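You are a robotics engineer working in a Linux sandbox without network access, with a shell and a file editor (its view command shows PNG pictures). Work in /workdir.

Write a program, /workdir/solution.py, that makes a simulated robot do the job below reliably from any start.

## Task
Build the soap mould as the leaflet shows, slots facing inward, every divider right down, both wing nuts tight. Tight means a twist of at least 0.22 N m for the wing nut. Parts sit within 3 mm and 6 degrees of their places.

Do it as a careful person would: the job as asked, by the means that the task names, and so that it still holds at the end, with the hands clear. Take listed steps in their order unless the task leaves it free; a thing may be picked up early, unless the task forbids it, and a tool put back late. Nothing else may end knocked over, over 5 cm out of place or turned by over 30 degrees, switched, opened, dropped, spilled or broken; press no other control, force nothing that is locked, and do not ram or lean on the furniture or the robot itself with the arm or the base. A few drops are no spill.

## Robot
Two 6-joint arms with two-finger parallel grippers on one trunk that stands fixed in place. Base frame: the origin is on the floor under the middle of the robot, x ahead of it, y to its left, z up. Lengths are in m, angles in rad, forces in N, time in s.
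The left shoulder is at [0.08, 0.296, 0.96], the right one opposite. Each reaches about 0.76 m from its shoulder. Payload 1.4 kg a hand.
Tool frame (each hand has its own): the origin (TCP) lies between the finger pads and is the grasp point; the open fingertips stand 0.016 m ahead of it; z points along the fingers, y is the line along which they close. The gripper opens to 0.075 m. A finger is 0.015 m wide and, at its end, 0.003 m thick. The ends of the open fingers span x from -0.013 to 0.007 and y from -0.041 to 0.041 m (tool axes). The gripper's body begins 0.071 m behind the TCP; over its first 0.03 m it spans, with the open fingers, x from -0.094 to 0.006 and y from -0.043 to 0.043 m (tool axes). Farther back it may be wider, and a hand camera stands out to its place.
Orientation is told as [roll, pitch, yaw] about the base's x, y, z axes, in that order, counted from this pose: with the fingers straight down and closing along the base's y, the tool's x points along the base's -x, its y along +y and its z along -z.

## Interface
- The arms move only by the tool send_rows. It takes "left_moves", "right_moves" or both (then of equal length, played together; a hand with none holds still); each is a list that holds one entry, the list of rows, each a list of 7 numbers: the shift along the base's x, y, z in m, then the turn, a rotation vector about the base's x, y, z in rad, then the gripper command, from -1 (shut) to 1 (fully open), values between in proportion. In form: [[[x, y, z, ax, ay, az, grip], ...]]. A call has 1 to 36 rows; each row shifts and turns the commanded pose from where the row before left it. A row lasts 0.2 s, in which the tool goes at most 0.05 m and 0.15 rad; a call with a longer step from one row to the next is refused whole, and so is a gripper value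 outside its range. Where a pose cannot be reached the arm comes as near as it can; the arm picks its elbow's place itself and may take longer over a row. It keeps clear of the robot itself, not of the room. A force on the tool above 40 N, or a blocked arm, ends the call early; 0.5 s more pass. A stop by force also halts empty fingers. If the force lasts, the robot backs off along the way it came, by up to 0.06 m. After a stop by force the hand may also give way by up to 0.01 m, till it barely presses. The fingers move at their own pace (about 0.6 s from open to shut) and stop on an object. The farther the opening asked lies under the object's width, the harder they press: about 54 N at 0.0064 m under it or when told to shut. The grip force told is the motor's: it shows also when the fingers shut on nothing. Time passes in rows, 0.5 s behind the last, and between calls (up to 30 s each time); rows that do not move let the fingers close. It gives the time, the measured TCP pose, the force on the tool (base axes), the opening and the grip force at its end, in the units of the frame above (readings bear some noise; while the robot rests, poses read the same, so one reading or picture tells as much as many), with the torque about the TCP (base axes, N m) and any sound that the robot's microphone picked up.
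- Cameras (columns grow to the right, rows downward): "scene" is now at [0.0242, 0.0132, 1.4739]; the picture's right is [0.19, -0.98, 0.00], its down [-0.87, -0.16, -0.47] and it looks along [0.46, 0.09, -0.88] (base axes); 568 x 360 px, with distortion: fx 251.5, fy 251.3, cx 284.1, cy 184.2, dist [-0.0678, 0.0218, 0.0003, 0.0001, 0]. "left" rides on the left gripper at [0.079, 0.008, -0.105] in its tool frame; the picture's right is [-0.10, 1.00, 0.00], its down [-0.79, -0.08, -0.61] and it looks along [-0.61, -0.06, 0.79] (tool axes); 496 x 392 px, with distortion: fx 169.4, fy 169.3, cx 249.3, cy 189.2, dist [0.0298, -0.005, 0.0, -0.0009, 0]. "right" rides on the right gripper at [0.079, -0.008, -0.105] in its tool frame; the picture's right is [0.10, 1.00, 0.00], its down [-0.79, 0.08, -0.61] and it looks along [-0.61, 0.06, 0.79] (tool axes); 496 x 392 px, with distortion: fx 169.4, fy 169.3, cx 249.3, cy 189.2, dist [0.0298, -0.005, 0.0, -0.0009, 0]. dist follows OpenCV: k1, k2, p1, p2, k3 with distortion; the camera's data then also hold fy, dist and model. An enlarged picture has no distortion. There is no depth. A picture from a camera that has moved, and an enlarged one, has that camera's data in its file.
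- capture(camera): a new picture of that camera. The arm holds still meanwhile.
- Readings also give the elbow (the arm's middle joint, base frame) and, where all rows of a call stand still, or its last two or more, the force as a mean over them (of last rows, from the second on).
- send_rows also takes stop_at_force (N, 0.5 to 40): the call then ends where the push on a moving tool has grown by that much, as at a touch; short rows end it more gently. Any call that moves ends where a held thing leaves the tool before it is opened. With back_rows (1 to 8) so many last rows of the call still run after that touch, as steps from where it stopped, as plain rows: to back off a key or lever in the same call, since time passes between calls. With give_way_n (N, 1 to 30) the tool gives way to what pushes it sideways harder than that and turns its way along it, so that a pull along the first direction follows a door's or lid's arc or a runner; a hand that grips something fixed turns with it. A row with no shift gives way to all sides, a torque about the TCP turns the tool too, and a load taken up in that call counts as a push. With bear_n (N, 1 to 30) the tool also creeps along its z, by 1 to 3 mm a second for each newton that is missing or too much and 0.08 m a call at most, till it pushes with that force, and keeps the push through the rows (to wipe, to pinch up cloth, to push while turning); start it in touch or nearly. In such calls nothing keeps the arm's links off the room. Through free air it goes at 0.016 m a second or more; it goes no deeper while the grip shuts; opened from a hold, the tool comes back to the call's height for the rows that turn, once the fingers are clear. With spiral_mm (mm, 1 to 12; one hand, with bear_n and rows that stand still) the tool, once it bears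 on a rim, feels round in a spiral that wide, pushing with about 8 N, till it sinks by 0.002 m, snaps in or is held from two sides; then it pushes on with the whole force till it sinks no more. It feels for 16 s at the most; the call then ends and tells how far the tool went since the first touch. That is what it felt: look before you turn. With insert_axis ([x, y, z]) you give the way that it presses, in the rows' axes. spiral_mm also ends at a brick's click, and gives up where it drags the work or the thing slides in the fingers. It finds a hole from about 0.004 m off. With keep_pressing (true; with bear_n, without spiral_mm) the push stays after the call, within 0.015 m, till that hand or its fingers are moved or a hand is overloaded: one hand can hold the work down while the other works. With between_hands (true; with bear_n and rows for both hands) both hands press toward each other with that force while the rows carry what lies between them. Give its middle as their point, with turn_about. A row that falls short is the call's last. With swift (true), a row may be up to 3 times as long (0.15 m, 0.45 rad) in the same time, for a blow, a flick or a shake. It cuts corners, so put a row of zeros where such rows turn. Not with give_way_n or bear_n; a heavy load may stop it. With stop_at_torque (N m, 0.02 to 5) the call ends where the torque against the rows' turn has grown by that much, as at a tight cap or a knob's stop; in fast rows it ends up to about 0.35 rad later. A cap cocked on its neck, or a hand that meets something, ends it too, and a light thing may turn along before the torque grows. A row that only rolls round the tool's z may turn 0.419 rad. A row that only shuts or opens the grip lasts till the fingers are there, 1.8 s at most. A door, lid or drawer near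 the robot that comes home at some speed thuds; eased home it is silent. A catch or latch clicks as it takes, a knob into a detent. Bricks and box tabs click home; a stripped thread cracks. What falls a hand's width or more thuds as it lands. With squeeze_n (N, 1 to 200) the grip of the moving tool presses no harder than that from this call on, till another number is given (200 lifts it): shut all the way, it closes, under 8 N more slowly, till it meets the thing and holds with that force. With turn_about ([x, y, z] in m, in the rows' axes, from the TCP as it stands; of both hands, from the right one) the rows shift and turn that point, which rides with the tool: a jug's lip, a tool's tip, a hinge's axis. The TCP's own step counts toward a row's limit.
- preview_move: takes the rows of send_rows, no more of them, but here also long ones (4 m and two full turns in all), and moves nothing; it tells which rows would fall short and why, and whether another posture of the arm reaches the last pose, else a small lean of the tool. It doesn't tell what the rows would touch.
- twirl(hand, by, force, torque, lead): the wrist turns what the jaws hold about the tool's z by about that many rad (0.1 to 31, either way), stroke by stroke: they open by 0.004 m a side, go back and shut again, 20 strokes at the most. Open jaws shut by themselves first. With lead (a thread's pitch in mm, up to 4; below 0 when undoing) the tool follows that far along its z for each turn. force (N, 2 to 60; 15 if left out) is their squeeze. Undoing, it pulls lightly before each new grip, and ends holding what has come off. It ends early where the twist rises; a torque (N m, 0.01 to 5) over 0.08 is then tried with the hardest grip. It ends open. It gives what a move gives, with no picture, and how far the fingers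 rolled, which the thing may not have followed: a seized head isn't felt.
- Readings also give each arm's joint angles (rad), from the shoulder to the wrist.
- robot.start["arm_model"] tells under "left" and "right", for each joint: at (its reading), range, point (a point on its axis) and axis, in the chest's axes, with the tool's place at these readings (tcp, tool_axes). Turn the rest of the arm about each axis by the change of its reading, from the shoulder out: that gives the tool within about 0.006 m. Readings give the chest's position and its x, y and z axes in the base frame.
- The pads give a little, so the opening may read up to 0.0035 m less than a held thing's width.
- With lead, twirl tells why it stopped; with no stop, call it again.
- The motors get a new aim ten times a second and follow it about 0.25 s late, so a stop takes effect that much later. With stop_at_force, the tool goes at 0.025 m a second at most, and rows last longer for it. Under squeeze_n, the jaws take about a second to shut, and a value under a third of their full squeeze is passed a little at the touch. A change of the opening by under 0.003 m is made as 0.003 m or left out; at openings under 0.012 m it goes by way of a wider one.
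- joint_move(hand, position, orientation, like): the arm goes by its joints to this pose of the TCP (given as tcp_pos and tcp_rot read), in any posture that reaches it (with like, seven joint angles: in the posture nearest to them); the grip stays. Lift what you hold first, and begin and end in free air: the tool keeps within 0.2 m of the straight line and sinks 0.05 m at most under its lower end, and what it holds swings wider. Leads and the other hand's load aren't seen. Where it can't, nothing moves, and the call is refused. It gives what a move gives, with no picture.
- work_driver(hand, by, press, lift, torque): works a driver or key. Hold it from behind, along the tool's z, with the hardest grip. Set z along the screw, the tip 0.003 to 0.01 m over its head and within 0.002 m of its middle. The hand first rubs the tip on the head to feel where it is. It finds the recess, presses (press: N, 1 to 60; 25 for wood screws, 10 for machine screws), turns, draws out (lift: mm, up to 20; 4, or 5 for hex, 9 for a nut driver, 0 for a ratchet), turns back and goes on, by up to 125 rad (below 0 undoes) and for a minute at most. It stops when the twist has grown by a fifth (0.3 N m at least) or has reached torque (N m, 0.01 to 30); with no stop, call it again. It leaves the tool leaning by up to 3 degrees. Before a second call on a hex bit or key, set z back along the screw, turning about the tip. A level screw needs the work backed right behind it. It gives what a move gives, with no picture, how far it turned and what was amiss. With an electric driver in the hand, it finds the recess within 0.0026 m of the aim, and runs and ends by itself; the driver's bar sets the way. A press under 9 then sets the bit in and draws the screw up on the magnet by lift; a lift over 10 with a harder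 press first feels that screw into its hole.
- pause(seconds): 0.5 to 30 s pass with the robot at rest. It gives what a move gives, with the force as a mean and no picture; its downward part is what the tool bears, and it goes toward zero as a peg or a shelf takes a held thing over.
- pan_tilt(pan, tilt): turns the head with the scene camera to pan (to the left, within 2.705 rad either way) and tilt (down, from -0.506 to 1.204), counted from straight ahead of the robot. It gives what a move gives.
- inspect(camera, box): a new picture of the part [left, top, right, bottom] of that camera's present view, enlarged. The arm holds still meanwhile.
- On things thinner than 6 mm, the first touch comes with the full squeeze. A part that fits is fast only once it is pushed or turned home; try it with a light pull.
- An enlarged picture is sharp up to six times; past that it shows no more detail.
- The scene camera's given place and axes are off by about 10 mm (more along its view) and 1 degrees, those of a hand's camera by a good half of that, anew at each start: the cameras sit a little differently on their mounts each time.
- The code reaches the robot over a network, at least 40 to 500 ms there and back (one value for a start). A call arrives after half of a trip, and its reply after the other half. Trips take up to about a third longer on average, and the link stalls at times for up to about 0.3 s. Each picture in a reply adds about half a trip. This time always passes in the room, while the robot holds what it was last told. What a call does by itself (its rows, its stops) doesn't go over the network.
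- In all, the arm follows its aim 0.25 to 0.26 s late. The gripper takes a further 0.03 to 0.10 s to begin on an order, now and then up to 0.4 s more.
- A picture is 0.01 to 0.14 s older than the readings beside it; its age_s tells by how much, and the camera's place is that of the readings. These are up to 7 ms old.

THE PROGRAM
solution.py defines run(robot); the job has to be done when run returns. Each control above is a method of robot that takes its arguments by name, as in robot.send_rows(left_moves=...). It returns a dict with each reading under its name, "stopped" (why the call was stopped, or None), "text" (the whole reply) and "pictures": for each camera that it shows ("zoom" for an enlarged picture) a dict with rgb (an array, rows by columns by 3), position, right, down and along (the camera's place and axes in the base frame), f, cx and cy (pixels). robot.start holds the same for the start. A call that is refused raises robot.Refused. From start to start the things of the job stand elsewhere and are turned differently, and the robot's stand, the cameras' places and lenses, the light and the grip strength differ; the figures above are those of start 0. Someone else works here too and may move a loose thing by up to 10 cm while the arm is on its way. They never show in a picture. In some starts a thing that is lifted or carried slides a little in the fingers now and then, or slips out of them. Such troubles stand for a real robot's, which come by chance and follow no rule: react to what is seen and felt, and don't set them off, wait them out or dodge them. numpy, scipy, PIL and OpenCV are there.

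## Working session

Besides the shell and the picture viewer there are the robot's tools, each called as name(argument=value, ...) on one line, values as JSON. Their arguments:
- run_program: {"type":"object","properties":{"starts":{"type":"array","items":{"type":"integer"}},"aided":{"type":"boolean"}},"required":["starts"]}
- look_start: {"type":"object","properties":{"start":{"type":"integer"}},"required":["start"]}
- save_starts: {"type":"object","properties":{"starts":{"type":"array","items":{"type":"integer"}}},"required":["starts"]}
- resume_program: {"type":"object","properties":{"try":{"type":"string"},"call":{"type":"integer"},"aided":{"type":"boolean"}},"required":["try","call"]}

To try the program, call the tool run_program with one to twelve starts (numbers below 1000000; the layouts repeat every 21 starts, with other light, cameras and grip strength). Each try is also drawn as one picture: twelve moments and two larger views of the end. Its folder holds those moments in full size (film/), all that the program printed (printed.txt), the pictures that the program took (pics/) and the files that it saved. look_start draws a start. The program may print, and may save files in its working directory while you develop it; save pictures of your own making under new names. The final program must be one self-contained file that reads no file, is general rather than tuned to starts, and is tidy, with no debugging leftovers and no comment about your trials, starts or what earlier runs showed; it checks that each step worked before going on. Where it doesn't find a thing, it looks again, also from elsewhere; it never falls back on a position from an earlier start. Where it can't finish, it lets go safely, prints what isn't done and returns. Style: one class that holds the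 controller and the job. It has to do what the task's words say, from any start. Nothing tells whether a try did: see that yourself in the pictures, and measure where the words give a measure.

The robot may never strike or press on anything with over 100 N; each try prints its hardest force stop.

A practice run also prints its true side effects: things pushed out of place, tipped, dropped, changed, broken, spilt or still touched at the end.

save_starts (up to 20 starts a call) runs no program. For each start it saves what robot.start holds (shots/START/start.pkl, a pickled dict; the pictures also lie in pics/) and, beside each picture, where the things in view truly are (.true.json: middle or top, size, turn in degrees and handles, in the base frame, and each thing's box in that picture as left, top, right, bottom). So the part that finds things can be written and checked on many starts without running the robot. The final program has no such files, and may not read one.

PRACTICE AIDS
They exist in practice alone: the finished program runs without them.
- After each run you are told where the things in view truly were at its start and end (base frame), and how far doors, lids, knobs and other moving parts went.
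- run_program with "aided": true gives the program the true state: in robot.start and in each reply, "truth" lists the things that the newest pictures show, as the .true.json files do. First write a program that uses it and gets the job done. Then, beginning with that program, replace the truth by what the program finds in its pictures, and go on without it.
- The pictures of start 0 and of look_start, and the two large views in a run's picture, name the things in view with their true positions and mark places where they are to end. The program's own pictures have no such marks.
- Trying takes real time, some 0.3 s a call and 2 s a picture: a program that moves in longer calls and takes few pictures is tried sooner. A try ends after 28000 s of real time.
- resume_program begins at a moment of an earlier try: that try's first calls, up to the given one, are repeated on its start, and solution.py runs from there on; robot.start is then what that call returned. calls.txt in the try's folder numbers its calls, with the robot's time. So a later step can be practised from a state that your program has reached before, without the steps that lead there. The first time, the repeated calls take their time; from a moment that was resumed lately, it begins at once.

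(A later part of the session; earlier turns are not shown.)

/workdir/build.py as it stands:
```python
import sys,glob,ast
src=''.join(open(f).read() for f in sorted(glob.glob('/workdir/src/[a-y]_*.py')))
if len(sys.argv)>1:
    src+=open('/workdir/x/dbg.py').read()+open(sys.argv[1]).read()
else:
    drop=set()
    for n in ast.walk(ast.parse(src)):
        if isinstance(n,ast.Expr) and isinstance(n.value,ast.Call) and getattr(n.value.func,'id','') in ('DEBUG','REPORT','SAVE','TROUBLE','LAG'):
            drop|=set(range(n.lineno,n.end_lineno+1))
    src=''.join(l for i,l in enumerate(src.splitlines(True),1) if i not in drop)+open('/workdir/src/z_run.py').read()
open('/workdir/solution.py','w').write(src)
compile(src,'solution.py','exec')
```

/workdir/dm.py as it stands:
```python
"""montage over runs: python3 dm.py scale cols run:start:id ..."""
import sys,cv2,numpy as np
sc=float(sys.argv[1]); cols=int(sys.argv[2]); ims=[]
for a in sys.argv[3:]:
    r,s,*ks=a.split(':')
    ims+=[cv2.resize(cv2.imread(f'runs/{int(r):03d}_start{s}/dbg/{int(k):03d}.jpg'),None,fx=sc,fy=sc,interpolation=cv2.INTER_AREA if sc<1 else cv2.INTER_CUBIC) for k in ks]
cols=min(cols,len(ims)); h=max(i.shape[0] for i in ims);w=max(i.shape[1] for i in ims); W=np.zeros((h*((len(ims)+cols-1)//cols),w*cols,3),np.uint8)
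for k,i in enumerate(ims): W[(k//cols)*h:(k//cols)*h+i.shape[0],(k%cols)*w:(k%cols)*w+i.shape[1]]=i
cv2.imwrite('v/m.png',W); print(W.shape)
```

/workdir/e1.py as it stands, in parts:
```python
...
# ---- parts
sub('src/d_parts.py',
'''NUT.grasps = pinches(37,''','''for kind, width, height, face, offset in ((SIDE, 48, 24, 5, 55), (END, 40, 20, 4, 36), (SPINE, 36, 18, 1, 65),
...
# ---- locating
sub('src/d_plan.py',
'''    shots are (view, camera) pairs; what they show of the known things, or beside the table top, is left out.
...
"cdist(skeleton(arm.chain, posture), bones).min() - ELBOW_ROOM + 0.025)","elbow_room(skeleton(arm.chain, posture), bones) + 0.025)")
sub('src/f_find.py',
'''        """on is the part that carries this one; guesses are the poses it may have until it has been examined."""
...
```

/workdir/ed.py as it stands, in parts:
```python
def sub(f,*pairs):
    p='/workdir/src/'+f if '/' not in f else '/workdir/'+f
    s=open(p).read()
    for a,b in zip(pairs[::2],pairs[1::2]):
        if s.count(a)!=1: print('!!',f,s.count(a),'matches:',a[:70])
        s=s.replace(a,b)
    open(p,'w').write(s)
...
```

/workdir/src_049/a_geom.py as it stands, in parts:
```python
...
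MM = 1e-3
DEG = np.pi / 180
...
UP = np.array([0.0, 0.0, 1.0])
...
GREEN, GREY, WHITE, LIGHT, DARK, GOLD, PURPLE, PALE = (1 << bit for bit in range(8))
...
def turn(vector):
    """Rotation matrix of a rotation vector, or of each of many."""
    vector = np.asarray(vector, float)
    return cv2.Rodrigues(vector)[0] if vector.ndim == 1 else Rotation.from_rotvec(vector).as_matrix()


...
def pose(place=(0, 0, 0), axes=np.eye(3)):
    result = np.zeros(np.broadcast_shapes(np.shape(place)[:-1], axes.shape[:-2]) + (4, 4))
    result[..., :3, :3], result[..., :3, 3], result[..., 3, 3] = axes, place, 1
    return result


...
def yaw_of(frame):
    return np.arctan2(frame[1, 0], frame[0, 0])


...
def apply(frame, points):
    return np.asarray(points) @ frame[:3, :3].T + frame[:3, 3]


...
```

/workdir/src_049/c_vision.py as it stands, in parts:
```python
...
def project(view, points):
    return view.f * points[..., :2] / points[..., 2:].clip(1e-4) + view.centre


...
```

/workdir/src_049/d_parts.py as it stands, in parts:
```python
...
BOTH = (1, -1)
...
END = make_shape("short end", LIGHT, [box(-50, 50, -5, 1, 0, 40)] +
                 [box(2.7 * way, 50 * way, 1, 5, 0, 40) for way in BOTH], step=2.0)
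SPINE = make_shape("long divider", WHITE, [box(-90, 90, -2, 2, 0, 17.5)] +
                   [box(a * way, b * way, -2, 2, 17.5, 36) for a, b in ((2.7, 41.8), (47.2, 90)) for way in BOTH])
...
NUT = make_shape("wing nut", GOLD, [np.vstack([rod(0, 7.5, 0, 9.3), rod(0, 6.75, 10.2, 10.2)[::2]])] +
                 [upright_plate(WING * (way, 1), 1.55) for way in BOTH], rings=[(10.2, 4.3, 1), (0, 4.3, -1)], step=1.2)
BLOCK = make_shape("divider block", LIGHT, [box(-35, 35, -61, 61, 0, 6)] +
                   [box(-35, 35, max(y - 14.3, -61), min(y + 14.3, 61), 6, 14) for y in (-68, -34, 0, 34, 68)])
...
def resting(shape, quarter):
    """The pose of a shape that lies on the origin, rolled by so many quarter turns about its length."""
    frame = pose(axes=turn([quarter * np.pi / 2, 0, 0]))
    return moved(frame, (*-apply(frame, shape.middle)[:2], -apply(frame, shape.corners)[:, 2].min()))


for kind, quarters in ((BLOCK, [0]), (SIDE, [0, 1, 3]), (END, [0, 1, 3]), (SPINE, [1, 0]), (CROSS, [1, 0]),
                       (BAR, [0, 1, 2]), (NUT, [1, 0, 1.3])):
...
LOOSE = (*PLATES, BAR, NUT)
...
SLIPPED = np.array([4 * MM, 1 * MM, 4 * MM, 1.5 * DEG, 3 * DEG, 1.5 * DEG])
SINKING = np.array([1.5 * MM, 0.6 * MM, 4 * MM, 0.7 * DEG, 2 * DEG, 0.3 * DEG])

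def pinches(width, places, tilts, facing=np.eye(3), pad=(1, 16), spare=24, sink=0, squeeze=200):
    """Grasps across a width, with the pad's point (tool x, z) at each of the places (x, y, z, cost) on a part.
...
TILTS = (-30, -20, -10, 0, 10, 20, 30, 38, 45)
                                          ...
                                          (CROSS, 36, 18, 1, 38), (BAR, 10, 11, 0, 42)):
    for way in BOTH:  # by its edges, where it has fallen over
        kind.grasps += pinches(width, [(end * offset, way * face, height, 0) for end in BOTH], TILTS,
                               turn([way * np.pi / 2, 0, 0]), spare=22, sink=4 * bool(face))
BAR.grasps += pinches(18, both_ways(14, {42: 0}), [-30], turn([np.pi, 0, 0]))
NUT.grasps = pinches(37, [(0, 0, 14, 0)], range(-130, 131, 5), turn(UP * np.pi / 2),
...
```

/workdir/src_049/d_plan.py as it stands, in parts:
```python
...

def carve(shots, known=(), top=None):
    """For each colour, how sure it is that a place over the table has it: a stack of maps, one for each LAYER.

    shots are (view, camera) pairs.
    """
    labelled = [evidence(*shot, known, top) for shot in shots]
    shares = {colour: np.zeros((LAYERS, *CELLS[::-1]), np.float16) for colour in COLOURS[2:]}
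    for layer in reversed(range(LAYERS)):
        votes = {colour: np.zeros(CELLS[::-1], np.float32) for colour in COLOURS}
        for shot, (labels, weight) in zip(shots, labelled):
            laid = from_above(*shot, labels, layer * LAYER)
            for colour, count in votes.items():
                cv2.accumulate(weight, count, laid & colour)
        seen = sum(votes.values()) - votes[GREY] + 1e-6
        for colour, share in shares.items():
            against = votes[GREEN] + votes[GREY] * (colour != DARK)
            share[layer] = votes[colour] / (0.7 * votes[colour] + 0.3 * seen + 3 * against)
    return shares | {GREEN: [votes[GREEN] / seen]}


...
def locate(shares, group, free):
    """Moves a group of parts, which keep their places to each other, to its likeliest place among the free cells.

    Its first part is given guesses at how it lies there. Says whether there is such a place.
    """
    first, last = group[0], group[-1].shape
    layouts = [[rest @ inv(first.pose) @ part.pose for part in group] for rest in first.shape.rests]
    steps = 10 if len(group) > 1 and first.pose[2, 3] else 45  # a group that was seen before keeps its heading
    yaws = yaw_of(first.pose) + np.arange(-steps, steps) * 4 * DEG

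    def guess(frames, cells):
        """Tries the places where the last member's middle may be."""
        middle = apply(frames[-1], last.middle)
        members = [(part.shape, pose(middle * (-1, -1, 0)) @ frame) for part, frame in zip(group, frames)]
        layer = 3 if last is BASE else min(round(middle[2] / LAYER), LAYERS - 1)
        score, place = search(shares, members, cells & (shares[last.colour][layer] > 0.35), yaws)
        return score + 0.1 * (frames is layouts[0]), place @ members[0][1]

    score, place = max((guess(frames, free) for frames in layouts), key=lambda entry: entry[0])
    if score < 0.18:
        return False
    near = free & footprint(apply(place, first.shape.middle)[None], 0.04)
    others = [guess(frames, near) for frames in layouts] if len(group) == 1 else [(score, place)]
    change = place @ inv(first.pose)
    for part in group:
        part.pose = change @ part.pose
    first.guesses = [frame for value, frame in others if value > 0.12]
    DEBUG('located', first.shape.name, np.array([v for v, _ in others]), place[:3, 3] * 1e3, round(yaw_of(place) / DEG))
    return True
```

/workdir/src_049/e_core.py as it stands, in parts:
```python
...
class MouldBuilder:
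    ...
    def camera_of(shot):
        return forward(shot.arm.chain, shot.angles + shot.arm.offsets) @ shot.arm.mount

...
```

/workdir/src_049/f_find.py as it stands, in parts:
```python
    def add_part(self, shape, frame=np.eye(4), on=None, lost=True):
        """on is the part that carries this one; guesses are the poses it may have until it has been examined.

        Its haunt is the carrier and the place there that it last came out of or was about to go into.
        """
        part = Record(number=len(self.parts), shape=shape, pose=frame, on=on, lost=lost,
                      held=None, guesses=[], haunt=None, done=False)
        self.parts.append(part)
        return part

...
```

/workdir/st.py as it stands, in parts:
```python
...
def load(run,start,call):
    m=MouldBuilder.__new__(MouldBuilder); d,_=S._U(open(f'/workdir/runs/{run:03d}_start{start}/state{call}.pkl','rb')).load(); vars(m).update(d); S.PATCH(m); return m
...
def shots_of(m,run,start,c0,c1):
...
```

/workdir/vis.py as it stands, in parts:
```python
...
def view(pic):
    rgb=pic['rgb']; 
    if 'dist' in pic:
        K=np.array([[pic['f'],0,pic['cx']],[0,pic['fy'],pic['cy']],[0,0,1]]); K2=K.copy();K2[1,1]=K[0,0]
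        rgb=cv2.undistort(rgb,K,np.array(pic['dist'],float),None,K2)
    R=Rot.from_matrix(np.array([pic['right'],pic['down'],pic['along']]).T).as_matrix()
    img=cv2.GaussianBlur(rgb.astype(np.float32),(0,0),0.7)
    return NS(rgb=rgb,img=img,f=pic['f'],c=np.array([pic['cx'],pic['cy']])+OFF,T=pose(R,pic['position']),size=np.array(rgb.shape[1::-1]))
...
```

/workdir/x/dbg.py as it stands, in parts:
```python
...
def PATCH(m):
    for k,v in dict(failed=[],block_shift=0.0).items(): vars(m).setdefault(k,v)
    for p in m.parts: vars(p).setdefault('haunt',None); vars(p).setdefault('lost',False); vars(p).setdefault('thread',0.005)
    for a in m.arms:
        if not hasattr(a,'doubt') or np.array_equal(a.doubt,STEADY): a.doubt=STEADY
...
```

```bash
cd /workdir && for s in 1 18 7; do echo == $s; grep -n "TRUTH" runs/049_start$s/printed.txt | tail -3; done; awk '/saved trouble call 379/,/saved trouble call 519/' runs/049_start1/printed.txt | grep -A6 "long divider\|SPINE" | cut -c1-150 | head -50; echo; awk '/saved trouble call 416/,/saved trouble call 554/' runs/049_start18/printed.txt | grep "long divider\|SPINE" | cut -c1-150 | head -30; echo; awk '/saved trouble call 797/,/saved trouble call 971/' runs/049_start7/printed.txt | grep "wing nut\|NUT" | cut -c1-150 | head -50
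```

```text
== 1
255:TRUTH long divider [0.343, -0.088, 0.793] -97.0 tilt 87
== 18
307:TRUTH long divider [0.358, -0.182, 0.779] -96.0 tilt 90
== 7
TRUTH long divider [0.343, -0.088, 0.793] -97.0 tilt 87
located base [0.39] [358.71 -43.69 740.  ] 88
  scores [651.]
#97 choose r BASE z1.8 0.90/372 0.97/335 0.90/199 0.63/103 0.95/151 shift [0.1 0.1 1. ] fix [-1.7 -0.1  0. ]
  scores [642.]
#98 choose r BASE z2.0 0.90/374 0.96/331 0.89/198 0.63/104 0.93/152 shift [-0.  0.  0.] fix [-0. -0. -0.]
  lead inf
--
#101 look r SPINE z2.8 0.60/42 0.00/1 0.98/188 0.98/67 0.00/0 shift [-0.8 -1.2 -0.1] fix [ 0.6  0.2 -0.2]
#102 look r SPINE z2.4 0.75/102 0.00/0 0.96/179 1.00/121 0.94/41 shift [0.5 1.2 0.3] fix [ 0.5  0.  -0.1]
located long divider [0.26 0.2 ] [ 258.19 -421.4   742.  ] 82
  scores [-43. -51.]
#103 choose r SPINE z2.3 0.07/26 shift [2.4 1.8 9. ] fix [-0.2 -0.   0. ]
  scores [-53. -60.]
#104 choose r SPINE z2.4 0.01/2 shift [ 3.2 -0.6 -0.8] fix [-0.  0.  0.]
  scores [-48. -51.]
#105 choose r SPINE z2.0 0.03/7 shift [ 2.2 -0.8  0.9] fix [0.1 0.  0. ]
located long divider [0.25 0.13] [298.78 550.29 742.  ] 170
  scores [-53. -56.]
#106 choose l SPINE z2.4 0.18/28 shift [ 0.8 14.3  7.3] fix [-0.3 -0.1  0. ]
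  scores [-39. -40.]
#107 choose l SPINE z2.5 0.25/43 shift [ 0.2 13.8  6.8] fix [-0.4 -0.  -0. ]
  scores [-68. -68.]
#108 choose l SPINE z2.1 0.03/8 shift [-0.5 -6.6  4.3] fix [ 0.2 -0.  -0. ]
located long divider [0.22 0.17] [360.26 562.51 742.  ] -166
  scores [-31. -38.]
#109 choose l SPINE z2.2 0.31/54 shift [ -0.5  -1.  -17. ] fix [ 0.2  0.  -0. ]
  scores [-39. -39.]
#110 choose l SPINE z2.4 0.29/45 shift [ -8.6  -0.7 -16.9] fix [-0.1  0.  -0. ]
  scores [-38. -44.]
#111 choose l SPINE z2.3 0.28/51 shift [  3.6  -0.1 -16.6] fix [ 0.1  0.  -0. ]
located long divider [0.33 0.22] [419.27 542.01 742.  ] 178
  scores [-55. -55.]
#112 choose l SPINE z2.4 0.20/29 shift [-1.2  2.8 -8.6] fix [-0.1 -0.  -0. ]
  scores [-40. -48.]
#113 choose l SPINE z2.6 0.37/38 shift [-11.8   2.6  -8.7] fix [-0.5 -0.  -0.1]
  scores [-75. -79.]
#114 choose l SPINE z1.9 0.06/4 shift [ 0.7  2.8 -7. ] fix [-0. -0. -0.]
located long divider [0.33 0.22] [363.35 579.95 742.  ] -4
  scores [-48. -52.]
#115 choose l SPINE z2.5 0.23/39 shift [ 0.5 16.9  1.4] fix [-0.5 -0.1  0. ]
  scores [-45. -48.]
#116 choose l SPINE z2.4 0.01/37 shift [ 0.2 15.5  1.3] fix [-0.3 -0.1 -0. ]
  scores [-74. -79.]
#117 choose l SPINE z2.0 0.03/10 shift [ 1.3  7.8 -3.8] fix [-0.2 -0.   0. ]
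Setback: a long divider is nowhere to be seen.
  in Runti build > work > recover > search_table call 519 t 1035.8
== saved trouble call 519 t 1035.8

TRUTH long divider [0.358, -0.182, 0.779] -96.0 tilt 90
#115 look r SPINE z2.9 0.50/38 0.00/2 0.98/187 0.99/101 0.00/0 shift [ 0.  -0.2 -0.2] fix [ 2.3  0.2 -0.1]
#116 look r SPINE z2.5 0.69/85 0.02/7 0.97/167 1.00/112 0.62/23 shift [-0.2  1.4  0.1] fix [ 2.3  0.1 -0.1]
located long divider [0.45 0.36] [ 389.98 -168.91  742.  ] -93
#117 choose r SPINE z2.3 0.29/55 shift [ 7.3  4.  -6.3] fix [ 0.1 -0.   0.1]
#118 choose r SPINE z2.1 0.42/68 shift [ 7.4  5.1 -6.5] fix [-0.7 -0.   0.1]
#119 choose r SPINE z2.2 0.26/47 shift [ 9.5  6.2 -7.3] fix [-0.3 -0.   0.1]
located long divider [0.43 0.32] [ 354.02 -157.09  742.  ] 87
#120 choose r SPINE z2.3 0.43/56 shift [ 8.8 -7.2 -7.5] fix [ 0.5 -0.   0. ]
#121 choose r SPINE z2.4 0.39/78 shift [ 18.8  -6.7 -14.4] fix [-1.1 -0.   0. ]
#122 choose r SPINE z2.4 0.39/51 shift [12.2 -5.1 -9.6] fix [-0.6  0.   0. ]
located long divider [0.37 0.28] [ 346.32 -232.6   742.  ] 79
#123 choose r SPINE z2.2 0.32/84 shift [  0.9 -15.8  -3.7] fix [-0.2  0.  -0. ]
#124 choose r SPINE z2.3 0.28/61 shift [  1.3 -10.1  -0.1] fix [-0.7  0.   0. ]
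#125 choose r SPINE z1.9 0.26/71 shift [4.2 6.  2.3] fix [ 0.2 -0.   0.1]
located long divider [0.39 0.23] [ 348.22 -229.22  742.  ] 81
#126 choose r SPINE z2.2 0.28/71 shift [ 3.7 -0.8 -5.1] fix [-0.4 -0.  -0. ]
#127 choose r SPINE z2.0 0.27/80 shift [ -0.6 -13.9   0.2] fix [-0.6  0.   0.1]
#128 choose r SPINE z2.2 0.34/71 shift [ 6.5 18.2 -3. ] fix [-0.5 -0.1  0. ]
located long divider [0.39 0.24] [ 356.27 -188.91  742.  ] 80
#129 choose r SPINE z2.2 0.33/77 shift [ -1.8 -18.1   0.9] fix [0.  0.1 0. ]
#130 choose r SPINE z2.1 0.35/70 shift [ -1.  -12.5   0.4] fix [-0.2  0.   0.1]
#131 choose r SPINE z2.3 0.23/47 shift [ 1.5 -0.2  0.5] fix [ 0.1 -0.   0. ]
Setback: a long divider is nowhere to be seen.

located wing nut [0.52 0.37 0.47] [ 370.99 -513.17  747.57] -162
#226 choose r NUT z4.4 0.82/169 shift [  4.4  -1.2 -15.1] fix [-2.4  0.1  0.1]
#227 choose r NUT z6.0 0.78/161 shift [-0.2  0.1 -0.5] fix [-1.4  0.   0. ]
located wing nut [0.44 0.35 0.41] [ 372.67 -199.75  747.57] -64
#228 choose r NUT z5.5 0.16/42 shift [ 2.9  4.8 -4.1] fix [-0.4 -0.   0. ]
#229 choose r NUT z4.6 0.18/45 shift [ 7.6  8.9 -6.3] fix [ 1.  0. -0.]
#230 choose r NUT z5.4 0.24/62 shift [ 5.6  6.9 -0.3] fix [-0.3  0.   0. ]
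located wing nut [0.5  0.35 0.46] [ 373.02 -211.44  747.57] -111
#231 choose r NUT z5.5 0.23/42 shift [ 4.1  2.6 -4. ] fix [-0.7 -0.   0. ]
#232 choose r NUT z4.8 0.20/43 shift [  7.2  12.3 -17.7] fix [-0. -0. -0.]
#233 choose r NUT z4.5 0.42/59 shift [-4.5  5.1 -4.2] fix [ 0. -0. -0.]
#234 choose r NUT z6.0 0.39/56 shift [-0.  -0.  -0.2] fix [ 0.3 -0.  -0. ]
plan wing nut [5.15 5.15 0.35] right slop [-0.  0. -0.] tip [ 1.   0.  18.5] tilt [0, 0] to [ 354.   -128.48  812.  ] -60
#235 look r NUT z5.5 0.42/83 shift [ 3.9 -0.9  0.2] fix [-1.2  0.   0.1]
#236 look r NUT z6.0 0.34/75 shift [-0.  -0.1 -0.2] fix [-1.1  0.   0.1]
Setback: the wing nut is no longer in its place.
located wing nut [0.53 0.33 0.48] [ 374.59 -514.49  747.57] -152
#241 choose r NUT z4.4 0.83/170 shift [2.1 0.2 4.3] fix [-2.5  0.1  0.1]
#242 choose r NUT z6.0 0.83/167 shift [-1.3  0.7 -1.1] fix [-1.2  0.   0. ]
located wing nut [0.47 0.38 0.38] [ 372.37 -199.19  747.57] -60
#243 choose r NUT z5.3 0.25/43 shift [ 6.5  4.4 -2.1] fix [-0.6 -0.   0. ]
#244 choose r NUT z4.5 0.14/35 shift [-3.1  4.2  6.5] fix [-0.3 -0.  -0. ]
#245 choose r NUT z5.4 0.21/64 shift [5.4 5.6 1.5] fix [-0.5  0.   0. ]
located wing nut [0.5  0.33 0.43] [ 372.37 -199.19  747.57] -60
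#246 choose r NUT z5.5 0.16/38 shift [  0.4   5.2 -19. ] fix [ 0.4 -0.  -0. ]
#247 choose r NUT z4.6 0.23/67 shift [ 1.   5.4 -9.8] fix [ 0.6 -0.  -0. ]
#248 choose r NUT z5.5 0.18/62 shift [ 3.3 -0.6 15.1] fix [ 0.1  0.  -0. ]
Setback: a wing nut is nowhere to be seen.
```

```bash
cd /workdir && python3 dm.py 0.8 3 49:1:97 49:18:117:121 49:7:228:229:230
```

```text
(620, 1191, 3)
```

View /workdir/v/m.png

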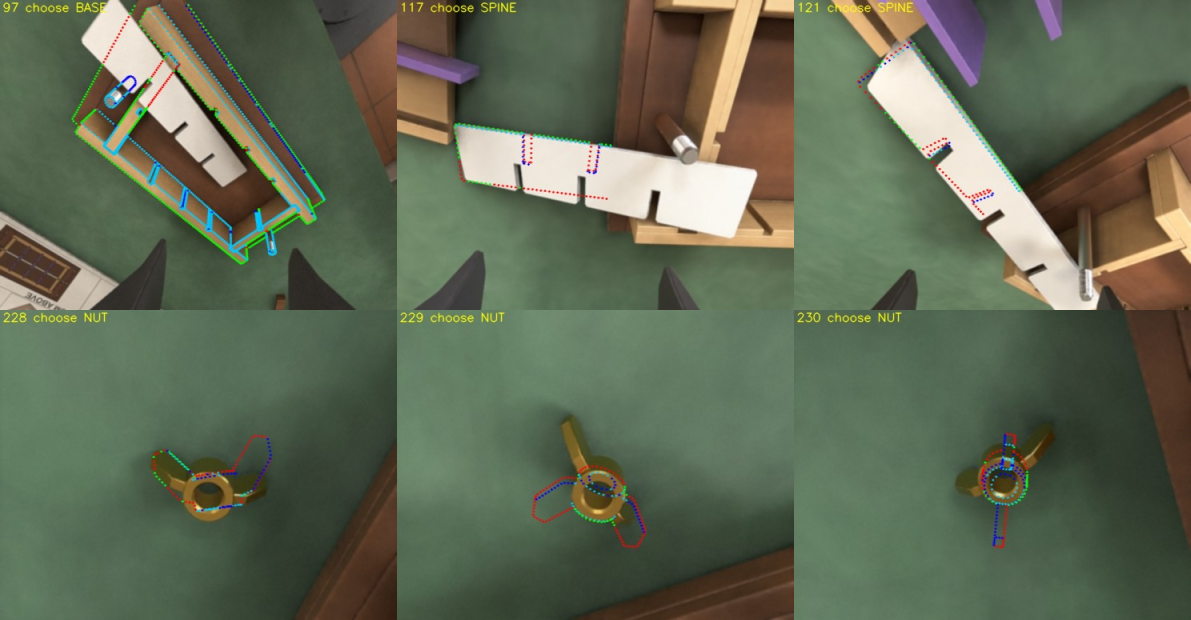

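```bash
cd /workdir && sed -n '/^def edges_in_sight/,/^def fit/p' src/c_vision.py; sed -n '/^def depth_in/,$p' src/a_geom.py | head -60; cat ed.py
```

```text
def edges_in_sight(shape, frame, scene):
    """The edge points of a shape that the camera sees, and which of them border on another colour.

    frame is the shape's pose and scene a list of (shape, pose), all in the camera's frame.
    """
    eye = inv(frame)[:3, 3]
    sight = unit(eye - shape.at)
    one, two = (shape.one * sight).sum(1), (shape.two * sight).sum(1)
    rim = (one * two < 0) & shape.convex
    seen = np.where(shape.round, rim, (np.maximum(one, two) > 0.02) | ~shape.convex)
    index = np.flatnonzero(seen & (np.abs((shape.along * sight).sum(1)) < 0.97))
    points = apply(frame, shape.at[index] + 0.15 * MM * shape.out[index])
    across = unit(np.cross(shape.along[index], sight[index]))
    across *= np.where((across * shape.out[index]).sum(1) < 0, -1, 1)[:, None]
    beyond = 3 * apply(frame, shape.at[index] + 1.0 * MM * across)
    hidden, outline = np.zeros(len(index), bool), rim[index] & ~shape.metal[index]
    for other, place in scene:
        back = inv(place)
        hidden |= crossed(other, apply(back, points), back[:3, 3])
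        if other.colour == shape.colour:
            outline[outline] = ~crossed(other, apply(back, beyond[outline]), back[:3, 3])
    return index[~hidden], across[~hidden], outline[~hidden]


def search_edges(view, shape, frame, sight, reach, inner_too):
    """Looks across each edge point, up to reach pixels each way, for steps of the right colours."""
    index, across, outline = sight
    points = apply(frame, shape.at[index])
    pixels = project(view, points)
    ok = (points[:, 2] > 0.02) & (pixels > 4).all(1) & (pixels < view.size - 5).all(1) & (outline | inner_too)
    if not ok.any():
        return None
    index, across, outline, points, pixels = index[ok], across[ok], outline[ok], points[ok], pixels[ok]
    along = unit(project(view, points + 0.1 * MM * shape.along[index] @ frame[:3, :3].T) - pixels)
    normal = along[:, ::-1] * (-1, 1)
    outward = project(view, points + 0.1 * MM * across @ frame[:3, :3].T) - pixels
    normal *= np.sign((normal * outward).sum(1))[:, None]
    steps = np.arange(-reach - 3, reach + 4)
    line = pixels[:, None] + steps[:, None] * normal[:, None]
    profile = sum(read_pixels(view.image, line + k * along[:, None]) for k in (-1.5, 0, 1.5)) / 3
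    shade = profile.mean(2, keepdims=True)
    profile += (profile - shade) * 200 / (shade + 20)
    labels = read_pixels(view.labels, line)
    slope = norm(profile[:, 2:] - profile[:, :-2], axis=2)
    before, here, after = slope[:, 1:-3], slope[:, 2:-2], slope[:, 3:-1]
    own = labels & (shape.colour | ALSO_LOOKS.get(shape.colour, 0)) > 0
    grey = (labels & GREY > 0) & ~own
    inner, outer = own[:, :-6] | own[:, 1:-5], labels[:, 6:] & shape.colour > 0
    covered = grey[:, :-6] | grey[:, 6:]
    right = np.where(outline[:, None], inner & ~outer, inner | outer) & ~covered | shape.metal[index, None]
    weight = np.where((here > before) & (here >= after) & (here > 6) & right, (here / 30).clip(0, 1), 0)
    fine = (0.5 * (before - after) / (before - 2 * here + after).clip(None, -1e-6)).clip(-0.5, 0.5)
    return Record(view=view, index=index, normal=normal, weight=weight, counts=outline & ~covered[:, reach],
                  found=steps[3:-3] + fine + (pixels * normal).sum(1)[:, None])


def narrowing(pixels):
    """Search reaches that close in from an error of so many pixels."""
    return [round(reach) for reach in min(pixels, 50) * 0.62 ** np.arange(6) if reach > 4.5] + [4, 3, 2, 2]


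def close_in(views, camera, doubt, bodies, covers, reaches, close):
    """Moves the camera and the bodies until their edges lie on those of the pictures.

    doubt is the covariance of the camera's pose. A body has a shape, a pose, and a slack for each shift and
    turn in its own axes; a held one is posed in the camera's frame, as are the covers, which only hide things.
    Only outlines are sought until the reach is down to close.
    Each body is given its match (the share of its outline found), its support (the points found) and a score.
    """
    start, rest = camera, [body.pose for body in bodies]
    prior = np.diag(np.concatenate([np.zeros(6)] + [1 / np.square(body.slack) for body in bodies]))
    prior[:6, :6] = inv(doubt)

    def frame_of(body):
        return body.pose if body.held else inv(camera) @ body.pose

    for reach in reaches:
        scene = [(body.shape, frame_of(body)) for body in bodies]
        searches = []
        for k, (shape, frame) in enumerate(scene):
            sight = edges_in_sight(shape, frame, scene + list(covers))
            searches += [(k, s) for view in views
                         if (s := search_edges(view, shape, frame, sight, reach, reach <= close))]
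        for _ in range(3):
            drift = np.concatenate([gap(start, camera)] +
                                   [gap(np.eye(4), inv(r) @ body.pose) for r, body in zip(rest, bodies)])
            matrix, pull = prior.copy(), -prior @ drift
            tally = np.zeros((len(bodies), 5))
            for k, s in searches:
                body, frame, rows = bodies[k], frame_of(bodies[k]), np.arange(len(s.index))
                local = body.shape.at[s.index]
                points = apply(frame, local)
                scale = s.view.f / points[:, 2].clip(0.01)
                noise = np.hypot(max(0.7, reach / 2.5), 0.15 * MM * scale)
                misses = s.found - (project(s.view, points) * s.normal).sum(1)[:, None]
                weights = s.weight * np.exp(-0.5 * (misses / noise[:, None]) ** 2)
                best = weights.argmax(1)
                s.miss, s.trust = misses[rows, best], weights[rows, best]
                good = (s.weight[rows, best] > 0) & (np.abs(s.miss) < 1.5 * noise)
                tally[k] += (good & s.counts).sum(), s.counts.sum(), good.sum(), len(good), (s.trust - 0.3).sum()
                push = np.c_[s.normal, -(s.normal * points[:, :2]).sum(1) * scale / s.view.f] * scale[:, None]
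                outer, inner = push @ camera[:3, :3].T, push @ frame[:3, :3]
                s.slopes = np.c_[-outer, -np.cross(points @ camera[:3, :3].T, outer), inner, np.cross(local, inner)]
                s.slopes[:, :6] *= not body.held
                slots = np.r_[0:6, 6 + 6 * k:12 + 6 * k]
                weighted = s.slopes.T * (s.trust / (2 * noise) ** 2)
                matrix[np.ix_(slots, slots)] += weighted @ s.slopes
                pull[slots] += weighted @ s.miss
            step = np.linalg.solve(matrix, pull).reshape(-1, 6)
            camera = moved(camera, step[0, :3], step[0, 3:])
            for body, change in zip(bodies, step[1:]):
                body.pose = body.pose @ pose(change[:3], turn(change[3:]))
    for body, (found, *counts) in zip(bodies, tally):
        body.outline, body.support, body.edges, body.score = counts
        body.match = found / max(body.outline, 1)
    return Record(camera=camera, bodies=bodies, tally=tally.sum(0), searches=searches)


def fit(views, camera, doubt, bodies, covers=(), reaches=(12, 8, 6, 4, 3, 2, 2)):
def depth_in(planes, points):
    """How deep each point lies in a union of convex solids; negative outside."""
    heights = points @ planes[..., :3].reshape(-1, 3).T + planes[..., 3].ravel()
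    return -heights.reshape(len(points), *planes.shape[:2]).max(2).min(1)


def make_shape(name, colour, solids, rings=(), metal=(), step=3.0):
    """A union of convex solids (corners in mm) with points sampled along its edges.

    rings are rims of holes as (z, radius, side); metal names the solids of no set colour.
    """
    faces = [hull_planes(corners) for corners in solids]
    most = max(map(len, faces))
    planes = np.array([np.vstack([f] + [f[:1]] * (most - len(f))) for f in faces])
    rows = []
    for index, (corners, face) in enumerate(zip(solids, faces)):
        touches = np.abs(corners @ face[:, :3].T + face[:, 3]) < 1e-3
        for a, b in zip(*np.tril_indices(len(face), -1)):
            ends = np.flatnonzero(touches[:, a] & touches[:, b])
            if len(ends) > 1:
                first, run = corners[ends[0]], corners[ends[-1]] - corners[ends[0]]
                count = max(1, round(norm(run) / step))
                rows += [np.r_[first + t * run, unit(run), face[a, :3], face[b, :3], index]
                         for t in (np.arange(count) + 0.5) / count]
    rows = np.array(rows)
    at, along, one, two, source = np.split(rows, [3, 6, 9, 12], 1)
    corner = (one * two).sum(1)
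    filled = [depth_in(planes, at + 0.05 * way) > 0 for way in (one + two, one - two, two - one)]
    filled[1:] = [np.where(np.abs(corner) > 0.05, filled[0], f) for f in filled[1:]]
    convex = ~(filled[0] | filled[1] | filled[2])
    keep = convex | (filled[0] & (filled[1] != filled[2]))
    out = unit(np.where(convex[:, None], one + two, np.where(filled[1][:, None], two - one, one - two)))
    table = np.c_[at * MM, along, one, two, out, convex, corner > 0.8, np.isin(source[:, 0], metal)][keep]
    for z, radius, side in rings:
        for a in np.arange(16) * np.pi / 8:
            spoke = np.array([np.cos(a), np.sin(a), 0])
            row = np.r_[(radius * spoke + z * UP) * MM, np.cross(UP, spoke), np.tile(side * UP, 3), 0, 0, 0]
            table = np.vstack([table, row])
    planes[..., 3] *= MM
    corners = np.vstack(solids) * MM
    low, high = corners.min(0), corners.max(0)
    return Record(name=name, colour=colour, planes=planes, solids=[s * MM for s in solids],
                  corners=corners, low=low, high=high, middle=(low + high) / 2,
                  at=table[:, 0:3], along=table[:, 3:6], one=table[:, 6:9], two=table[:, 9:12], out=table[:, 12:15],
                  convex=table[:, 15] > 0, round=table[:, 16] > 0, metal=table[:, 17] > 0)


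def crossed(shape, points, eye):
    """Which of the lines from the points to the eye pass through the shape (all in its frame)."""
    result = np.zeros(len(points), bool)
    run = eye - points
    run[np.abs(run) < 1e-12] = 1e-12
    a, b = (shape.low - points) / run, (shape.high - points) / run
    near = np.flatnonzero(np.minimum(a, b).max(1).clip(0) < np.maximum(a, b).min(1).clip(None, 1))
    if len(near):
        normals = shape.planes[..., :3].reshape(-1, 3).T
        size = (len(near), *shape.planes.shape[:2])
        height = (points[near] @ normals).reshape(size) + shape.planes[..., 3]
        slope = (run[near] @ normals).reshape(size)
        slope[np.abs(slope) < 1e-12] = 1e-12
def sub(f,*pairs):
    p='/workdir/src/'+f if '/' not in f else '/workdir/'+f
    s=open(p).read()
    for a,b in zip(pairs[::2],pairs[1::2]):
        if s.count(a)!=1: print('!!',f,s.count(a),'matches:',a[:70])
        s=s.replace(a,b)
    open(p,'w').write(s)
def between(f,a,b,new):
    p='/workdir/src/'+f if '/' not in f else '/workdir/'+f; s=open(p).read(); i=s.index(a); j=s.index(b,i+1) if b else len(s)
    open(p,'w').write(s[:i]+new+s[j:])
```

```bash
cd /workdir && export OMP_NUM_THREADS=1 && cat > e_3.py <<'E'
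from ed import *
sub('d_parts.py',
'''for kind, quarters in ((BLOCK''','''def leaning(shape):
    """Poses over the origin for a shape that has fallen: rolled anyhow, each end on the table, the base or a wall."""
    return [pose(UP * (one + two) / 2, turn([0, np.arctan2(one - two, 2 * shape.high[0]), 0])) @ resting(shape, quarter)
            for one, two in product((0, 0.022, 0.062), repeat=2) for quarter in np.arange(0, 4, 0.5)]


for kind, quarters in ((BLOCK''',
'''SINKING = ''','''TUMBLED = np.array([5 * MM, 5 * MM, 5 * MM, 12 * DEG, 6 * DEG, 6 * DEG])
SINKING = ''',
'''    for way in BOTH:  # by its edges, where it has fallen over
        kind.grasps += pinches(width, [(end * offset, way * face, height, 0) for end in BOTH], TILTS,
                               turn([way * np.pi / 2, 0, 0]), spare=22, sink=4 * bool(face))
''','''    for way, end in product(BOTH, BOTH):  # by its edges, where it has fallen over, with room for the other hand
        kind.grasps += [grasp for grasp in pinches(width, [(end * offset, way * face, height, 0)], TILTS,
                                                   turn([way * np.pi / 2, 0, 0]), spare=22, sink=4 * bool(face))
                        if end * apply(grasp.tool, (-0.01, 0, -0.03))[0] > (offset - 15) * MM]
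''')
sub('d_plan.py',
'''    layouts = [[rest @ inv(first.pose) @ part.pose for part in group] for rest in first.shape.rests]
''','''    rests = leaning(last) if first.askew else first.shape.rests
    layouts = [[rest @ inv(first.pose) @ part.pose for part in group] for rest in rests]
''',
'''    first.guesses = [frame for value, frame in others if value > 0.12]
''','''    first.guesses = [frame for value, frame in sorted(others, key=lambda entry: -entry[0])[:8] if value > 0.12]
''',
"np.array([v for v, _ in others])","np.sort([v for v, _ in others])[::-1][:8] if first.askew else np.array([v for v, _ in others])")
sub('f_find.py','held=None, guesses=[], haunt=None, done=False)','held=None, guesses=[], haunt=None, askew=False, done=False)')
sub('x/dbg.py',"vars(p).setdefault('haunt',None);","vars(p).setdefault('askew',False);","dict(failed=[],block_shift=0.0)","dict(handled=None)")
E
python3 e_3.py; python3 build.py x/e9.py; cat > t26.py <<'E'
from st import *
import time
print([len(s.grasps) for s in LOOSE])
for start,c0,c1,shape in ((1,379,519,SPINE),(18,416,554,SPINE),(11,302,355,END),(7,851,971,NUT)):
    m=load(49,start,c1)
    shots=shots_of(m,49,start,c0,c0+32)
    parts=[p for p in m.parts if p.shape is shape and not p.done]
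    part=parts[-1] if shape is not END else min(parts,key=lambda p:p.pose[2,2])
    known=[p for p in m.parts if p is not part and (p.on or p.number<part.number)]
    shares=carve([(s.view,m.camera_of(s)) for s in shots],known,m.top)
    part.askew=True; t=time.time()
    print(start,len(shots),locate(shares,[part],m.ground),time.time()-t)
    for g in part.guesses: print('   ',apply(g,shape.middle)*1e3,round(yaw_of(g)/DEG),g[2,:3])
E
python3 t26.py; grep TRUTH runs/049_start11/printed.txt | head -3
```

```text
[178, 178, 124, 70, 158, 108]
located long divider [0.55 0.55 0.51 0.5  0.49 0.48 0.47 0.47] [614.11 -54.98 796.41] 66
1 12 True 6.045799255371094
    [624.   -64.   784.37] 66 [-0.33  0.67 -0.67]
    [644.   -48.   765.04] 76 [-0.12 -0.7   0.7 ]
    [624.   -66.   784.37] 66 [-0.33 -0.67  0.67]
    [644.   -44.   765.04] 76 [-0.12  0.7  -0.7 ]
    [640.   -68.   765.04] -91 [-0.12  0.7   0.7 ]
    [630.   -64.   776.14] -98 [ 0.   -0.71 -0.71]
    [ 620.   -104.    784.37] 99 [ 0.33 -0.67  0.67]
    [624.   -66.   784.37] -114 [ 0.33 -0.67 -0.67]
located long divider [0.46 0.41 0.4  0.39 0.39 0.38 0.38 0.37] [ 354. -156.  740.] 85
18 12 True 6.840897798538208
    [ 354. -156.  758.] 85 [ 0. -0.  1.]
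    [ 372.   -166.    772.89] 83 [ 0.33 -0.95 -0.  ]
    [ 370.   -166.    772.89] -95 [-0.33  0.95  0.  ]
    [ 370.   -170.    772.89] 85 [0.33 0.95 0.  ]
    [ 372.   -166.    772.89] -97 [-0.33 -0.95 -0.  ]
    [ 374. -140.  742.] 88 [0. 1. 0.]
    [ 374. -142.  742.] 88 [-0. -1. -0.]
    [ 362.   -168.    783.95] -100 [-0.22  0.98  0.  ]
located short end [0.55 0.55 0.47 0.46 0.45 0.45 0.36 0.34] [487.7  240.13 745.  ] 173
11 12 True 3.984410047531128
    [490. 260. 745.] 173 [-0.  1.  0.]
    [496. 260. 745.] 173 [ 0. -1. -0.]
    [490.   260.   755.88] -7 [-0.21  0.98  0.  ]
    [488.   260.   755.88] 172 [0.21 0.98 0.  ]
    [490.   260.   755.88] 174 [ 0.21 -0.98 -0.  ]
    [490.   260.   755.88] -7 [-0.21 -0.98 -0.  ]
    [484.   262.   757.68] -7 [-0.    0.71  0.71]
    [500. 274. 760.] -8 [-0. -0.  1.]
located wing nut [0.49 0.46 0.38 0.37 0.35 0.35 0.35 0.35] [ 364.  -206.   759.3] -91
7 12 True 0.7474093437194824
    [ 364.   -206.    749.65] -91 [-0.  0. -1.]
    [ 366.   -212.    749.65] 91 [0. 0. 1.]
    [ 364.   -210.    747.57] 64 [-0. -1. -0.]
    [ 364.   -210.    747.57] -117 [0. 1. 0.]
    [ 362.   -208.    747.92] 65 [-0.   -0.71 -0.71]
    [ 372.   -206.    757.52] -138 [-0.51 -0.86 -0.  ]
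    [ 372.   -208.    757.52] 43 [0.51 0.86 0.  ]
    [ 360.   -208.    747.92] -125 [ 0.    0.71 -0.71]
TRUTH short mould end [0.499, 0.251, 0.745] -7.0 tilt 90
TRUTH short mould end [0.431, 0.239, 0.751] 99.0 tilt 73
TRUTH short mould end [0.431, 0.38, 0.745] 93.0 tilt 90
```

```bash
cd /workdir && export OMP_NUM_THREADS=1 && cat > e_3.py <<'E'
from ed import *
sub('d_plan.py',
'def carve(shots, known=(), top=None):','def carve(shots, known=(), top=None, exposed=False):',
'''    shots are (view, camera) pairs.
''','''    shots are (view, camera) pairs. Of a place taken to be exposed, another colour is not thought to merely hide it.
''',
'''            against = votes[GREEN] + votes[GREY] * (colour != DARK)
''','''            against = (seen - votes[colour] if exposed else votes[GREEN]) + votes[GREY] * (colour != DARK)
''')
E
python3 e_3.py; python3 build.py x/e9.py; sed -i 's/known,m.top)/[k for k in known if k.shape.colour==shape.colour],m.top,True)/; s/min(parts,key=lambda p:p.pose\[2,2\])/min(parts,key=lambda p:p.pose[0,3])/; s/(p.on or p.number<part.number)/(p.on or p.number<part.number or p.shape is END)/' t26.py; python3 t26.py
```

```text
[178, 178, 124, 70, 158, 108]
located long divider [0.44 0.41 0.39 0.38 0.37 0.37 0.35 0.34] [655.95 -52.64 752.4 ] 76
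1 12 True 3.1406972408294678
    [644.   -48.   765.04] 76 [-0.12 -0.7   0.7 ]
    [644.   -44.   765.04] 76 [-0.12  0.7  -0.7 ]
    [644.   -44.   765.04] -105 [ 0.12 -0.7  -0.7 ]
    [640.   -68.   765.04] -91 [-0.12  0.7   0.7 ]
    [644.   -44.   765.04] -105 [0.12 0.7  0.7 ]
    [628.   -40.   784.37] 66 [-0.33  0.67 -0.67]
    [640.   -68.   765.04] 89 [ 0.12  0.7  -0.7 ]
    [636.   -26.   776.14] -98 [ 0.   -0.71 -0.71]
located long divider [0.44 0.42 0.39 0.35 0.33 0.32 0.3  0.29] [ 798. -326.  802.] -79
18 12 True 2.843095064163208
    [ 798. -326.  820.] -79 [ 0. -0.  1.]
    [ 790. -302.  820.] -83 [-0.  0. -1.]
    [ 804.   -300.    816.14] -90 [ 0.   -0.71  0.71]
    [ 804.   -314.    816.14] -89 [-0.    0.71 -0.71]
    [ 802.   -314.    816.14] 90 [0.   0.71 0.71]
    [ 804.   -298.    816.14] 90 [-0.   -0.71 -0.71]
    [ 800. -302.  804.] 81 [0. 1. 0.]
    [ 800. -298.  804.] 81 [-0. -1. -0.]
located short end [0.61 0.61 0.6  0.6  0.59 0.59 0.58 0.58] [441.75 249.16 745.  ] 99
11 12 True 2.7372584342956543
    [422. 246. 745.] 99 [-0. -1. -0.]
    [420.   248.   755.88] -85 [0.21 0.98 0.  ]
    [422. 248. 745.] -84 [0. 1. 0.]
    [418.   246.   757.68] -81 [ 0.   -0.71  0.71]
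    [418.   248.   755.88] -87 [ 0.21 -0.98 -0.  ]
    [418.   246.   757.68] -83 [ 0.    0.71 -0.71]
    [420.   248.   755.88] 96 [-0.21 -0.98 -0.  ]
    [418.   246.   757.68] 101 [ 0.   -0.71 -0.71]
located wing nut [0.22 0.21 0.2  0.19 0.18 0.18 0.17 0.16] [ 370. -224.  740.] 110
7 12 True 0.38089919090270996
    [ 370.   -224.    749.65] 110 [0. 0. 1.]
    [ 364.   -210.    757.82] -96 [-0.51 -0.61 -0.61]
    [ 364.   -210.    757.82] 84 [ 0.51  0.61 -0.61]
    [ 362.   -210.    757.82] -57 [-0.51  0.61 -0.61]
    [ 366.   -206.    757.52] -117 [-0.51 -0.86 -0.  ]
    [ 366.   -212.    759.31] 90 [ 0.51  0.   -0.86]
    [ 364.   -210.    759.31] -91 [-0.51  0.   -0.86]
    [ 366.   -206.    757.52] 63 [0.51 0.86 0.  ]
```

```bash
cd /workdir && export OMP_NUM_THREADS=1 && cat > t27.py <<'E'
from st import *
ims=[]
for start,c0,c1,shape in ((1,379,519,SPINE),(18,416,554,SPINE)):
    m=load(49,start,c1)
    shots=shots_of(m,49,start,c0,c0+32)
    for s in shots:
        uv=project(s.view,apply(inv(m.camera_of(s)),np.array([[0.35,-0.12,0.79]])))[0]
        if (uv>20).all() and (uv<s.view.size-20).all():
            im=s.view.image.clip(0,255).astype(np.uint8).copy(); im[s.view.labels&WHITE>0]=(0,255,255)
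            ims.append(cv2.resize(cv2.getRectSubPix(im,(160,120),tuple(map(float,uv))),None,fx=1.2,fy=1.2))
    print(len(ims))
while len(ims)%6: ims.append(ims[0]*0)
cv2.imwrite('v/m.png',np.vstack([np.hstack(ims[i:i+6]) for i in range(0,len(ims),6)])[...,::-1])
E
python3 t27.py; sed -n '1,/^def project/p' src/c_vision.py | head -70
```

```text
9
17


# ------------------------------------------------------------------ pictures

def table_colour(image, guess):
    """The colour of the green table top in a picture; a little of it tells only its brightness."""
    r, g, b = np.moveaxis(image / guess, 2, 0)
    table = (r < 1.11 * g) & (b < 1.13 * g) & (g > 0.35)
    if table.mean() > 0.25:
        return np.median(image[table], 0)
    return guess * np.median(g[table]) if table.mean() > 0.05 else guess


def classify(image, table):
    """Flags for each pixel the colours it may have. The table's colour sets the white balance."""
    r, g, b = np.moveaxis((cv2.GaussianBlur(image, (0, 0), 0.6) + 2) / (table + 2) * (0.78, 1, 0.795), 2, 0)
    bright = np.maximum(np.maximum(r, g), b)
    rich = 1 - np.minimum(np.minimum(r, g), b) / bright
    hue = np.arctan2(g - b, r - g) / DEG
    glaring = (image[..., :2].min(2) > 228) & (image[..., 2] < 232)
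    green = (hue > 112) & (rich > 0.14) & ~glaring
    grey = (rich < 0.27) & (bright < 0.7) & ~(green & (hue > 122))
    flags = {GREEN: green,
             GREY: cv2.morphologyEx(grey.astype(np.uint8), cv2.MORPH_OPEN, np.ones((5, 5))),
             WHITE: (rich < 0.17) & (bright > 0.7) & ~green | (image.min(2) > 213),
             PALE: (rich < 0.33) & (bright > 0.7) & ~green,
             LIGHT: (hue > 47) & (hue < 90) & (rich > 0.2) & (rich < 0.64) & (bright > 0.5) | glaring & (rich > 0.15),
             DARK: (hue > 10) & (hue < 49) & (rich > 0.17),
             GOLD: (hue > 47) & (hue < 105) & (rich > 0.57),
             PURPLE: (hue > -100) & (hue < -5) & (rich > 0.12)}
    return sum(mask.astype(np.uint8) * np.uint8(colour) for colour, mask in flags.items())


def make_view(picture, table):
    """An undistorted and labelled picture with its pinhole data; table is a guess at the table's colour."""
    rgb, f, centre = picture["rgb"], picture["f"], np.array([picture["cx"], picture["cy"]], float)
    if "dist" in picture:
        lens = np.array([[f, 0, centre[0]], [0, picture["fy"], centre[1]], [0, 0, 1]])
        ideal = np.array([[f, 0, centre[0]], [0, f, centre[1]], [0, 0, 1]])
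        maps = cv2.initUndistortRectifyMap(lens, np.array(picture["dist"], float), None, ideal,
                                           rgb.shape[1::-1], cv2.CV_32FC1)
        rgb = cv2.remap(rgb, *maps, cv2.INTER_LINEAR, borderMode=cv2.BORDER_REPLICATE)
    image = cv2.GaussianBlur(rgb.astype(np.float32), (0, 0), 0.7)
    axes = Rotation.from_matrix(np.array([picture[k] for k in ("right", "down", "along")]).T).as_matrix()
    table = table_colour(image, table)
    return Record(image=image, table=table, labels=classify(image, table), f=f, centre=centre,
                  size=np.array(rgb.shape[1::-1]), stated=pose(picture["position"], axes))


def project(view, points):
```

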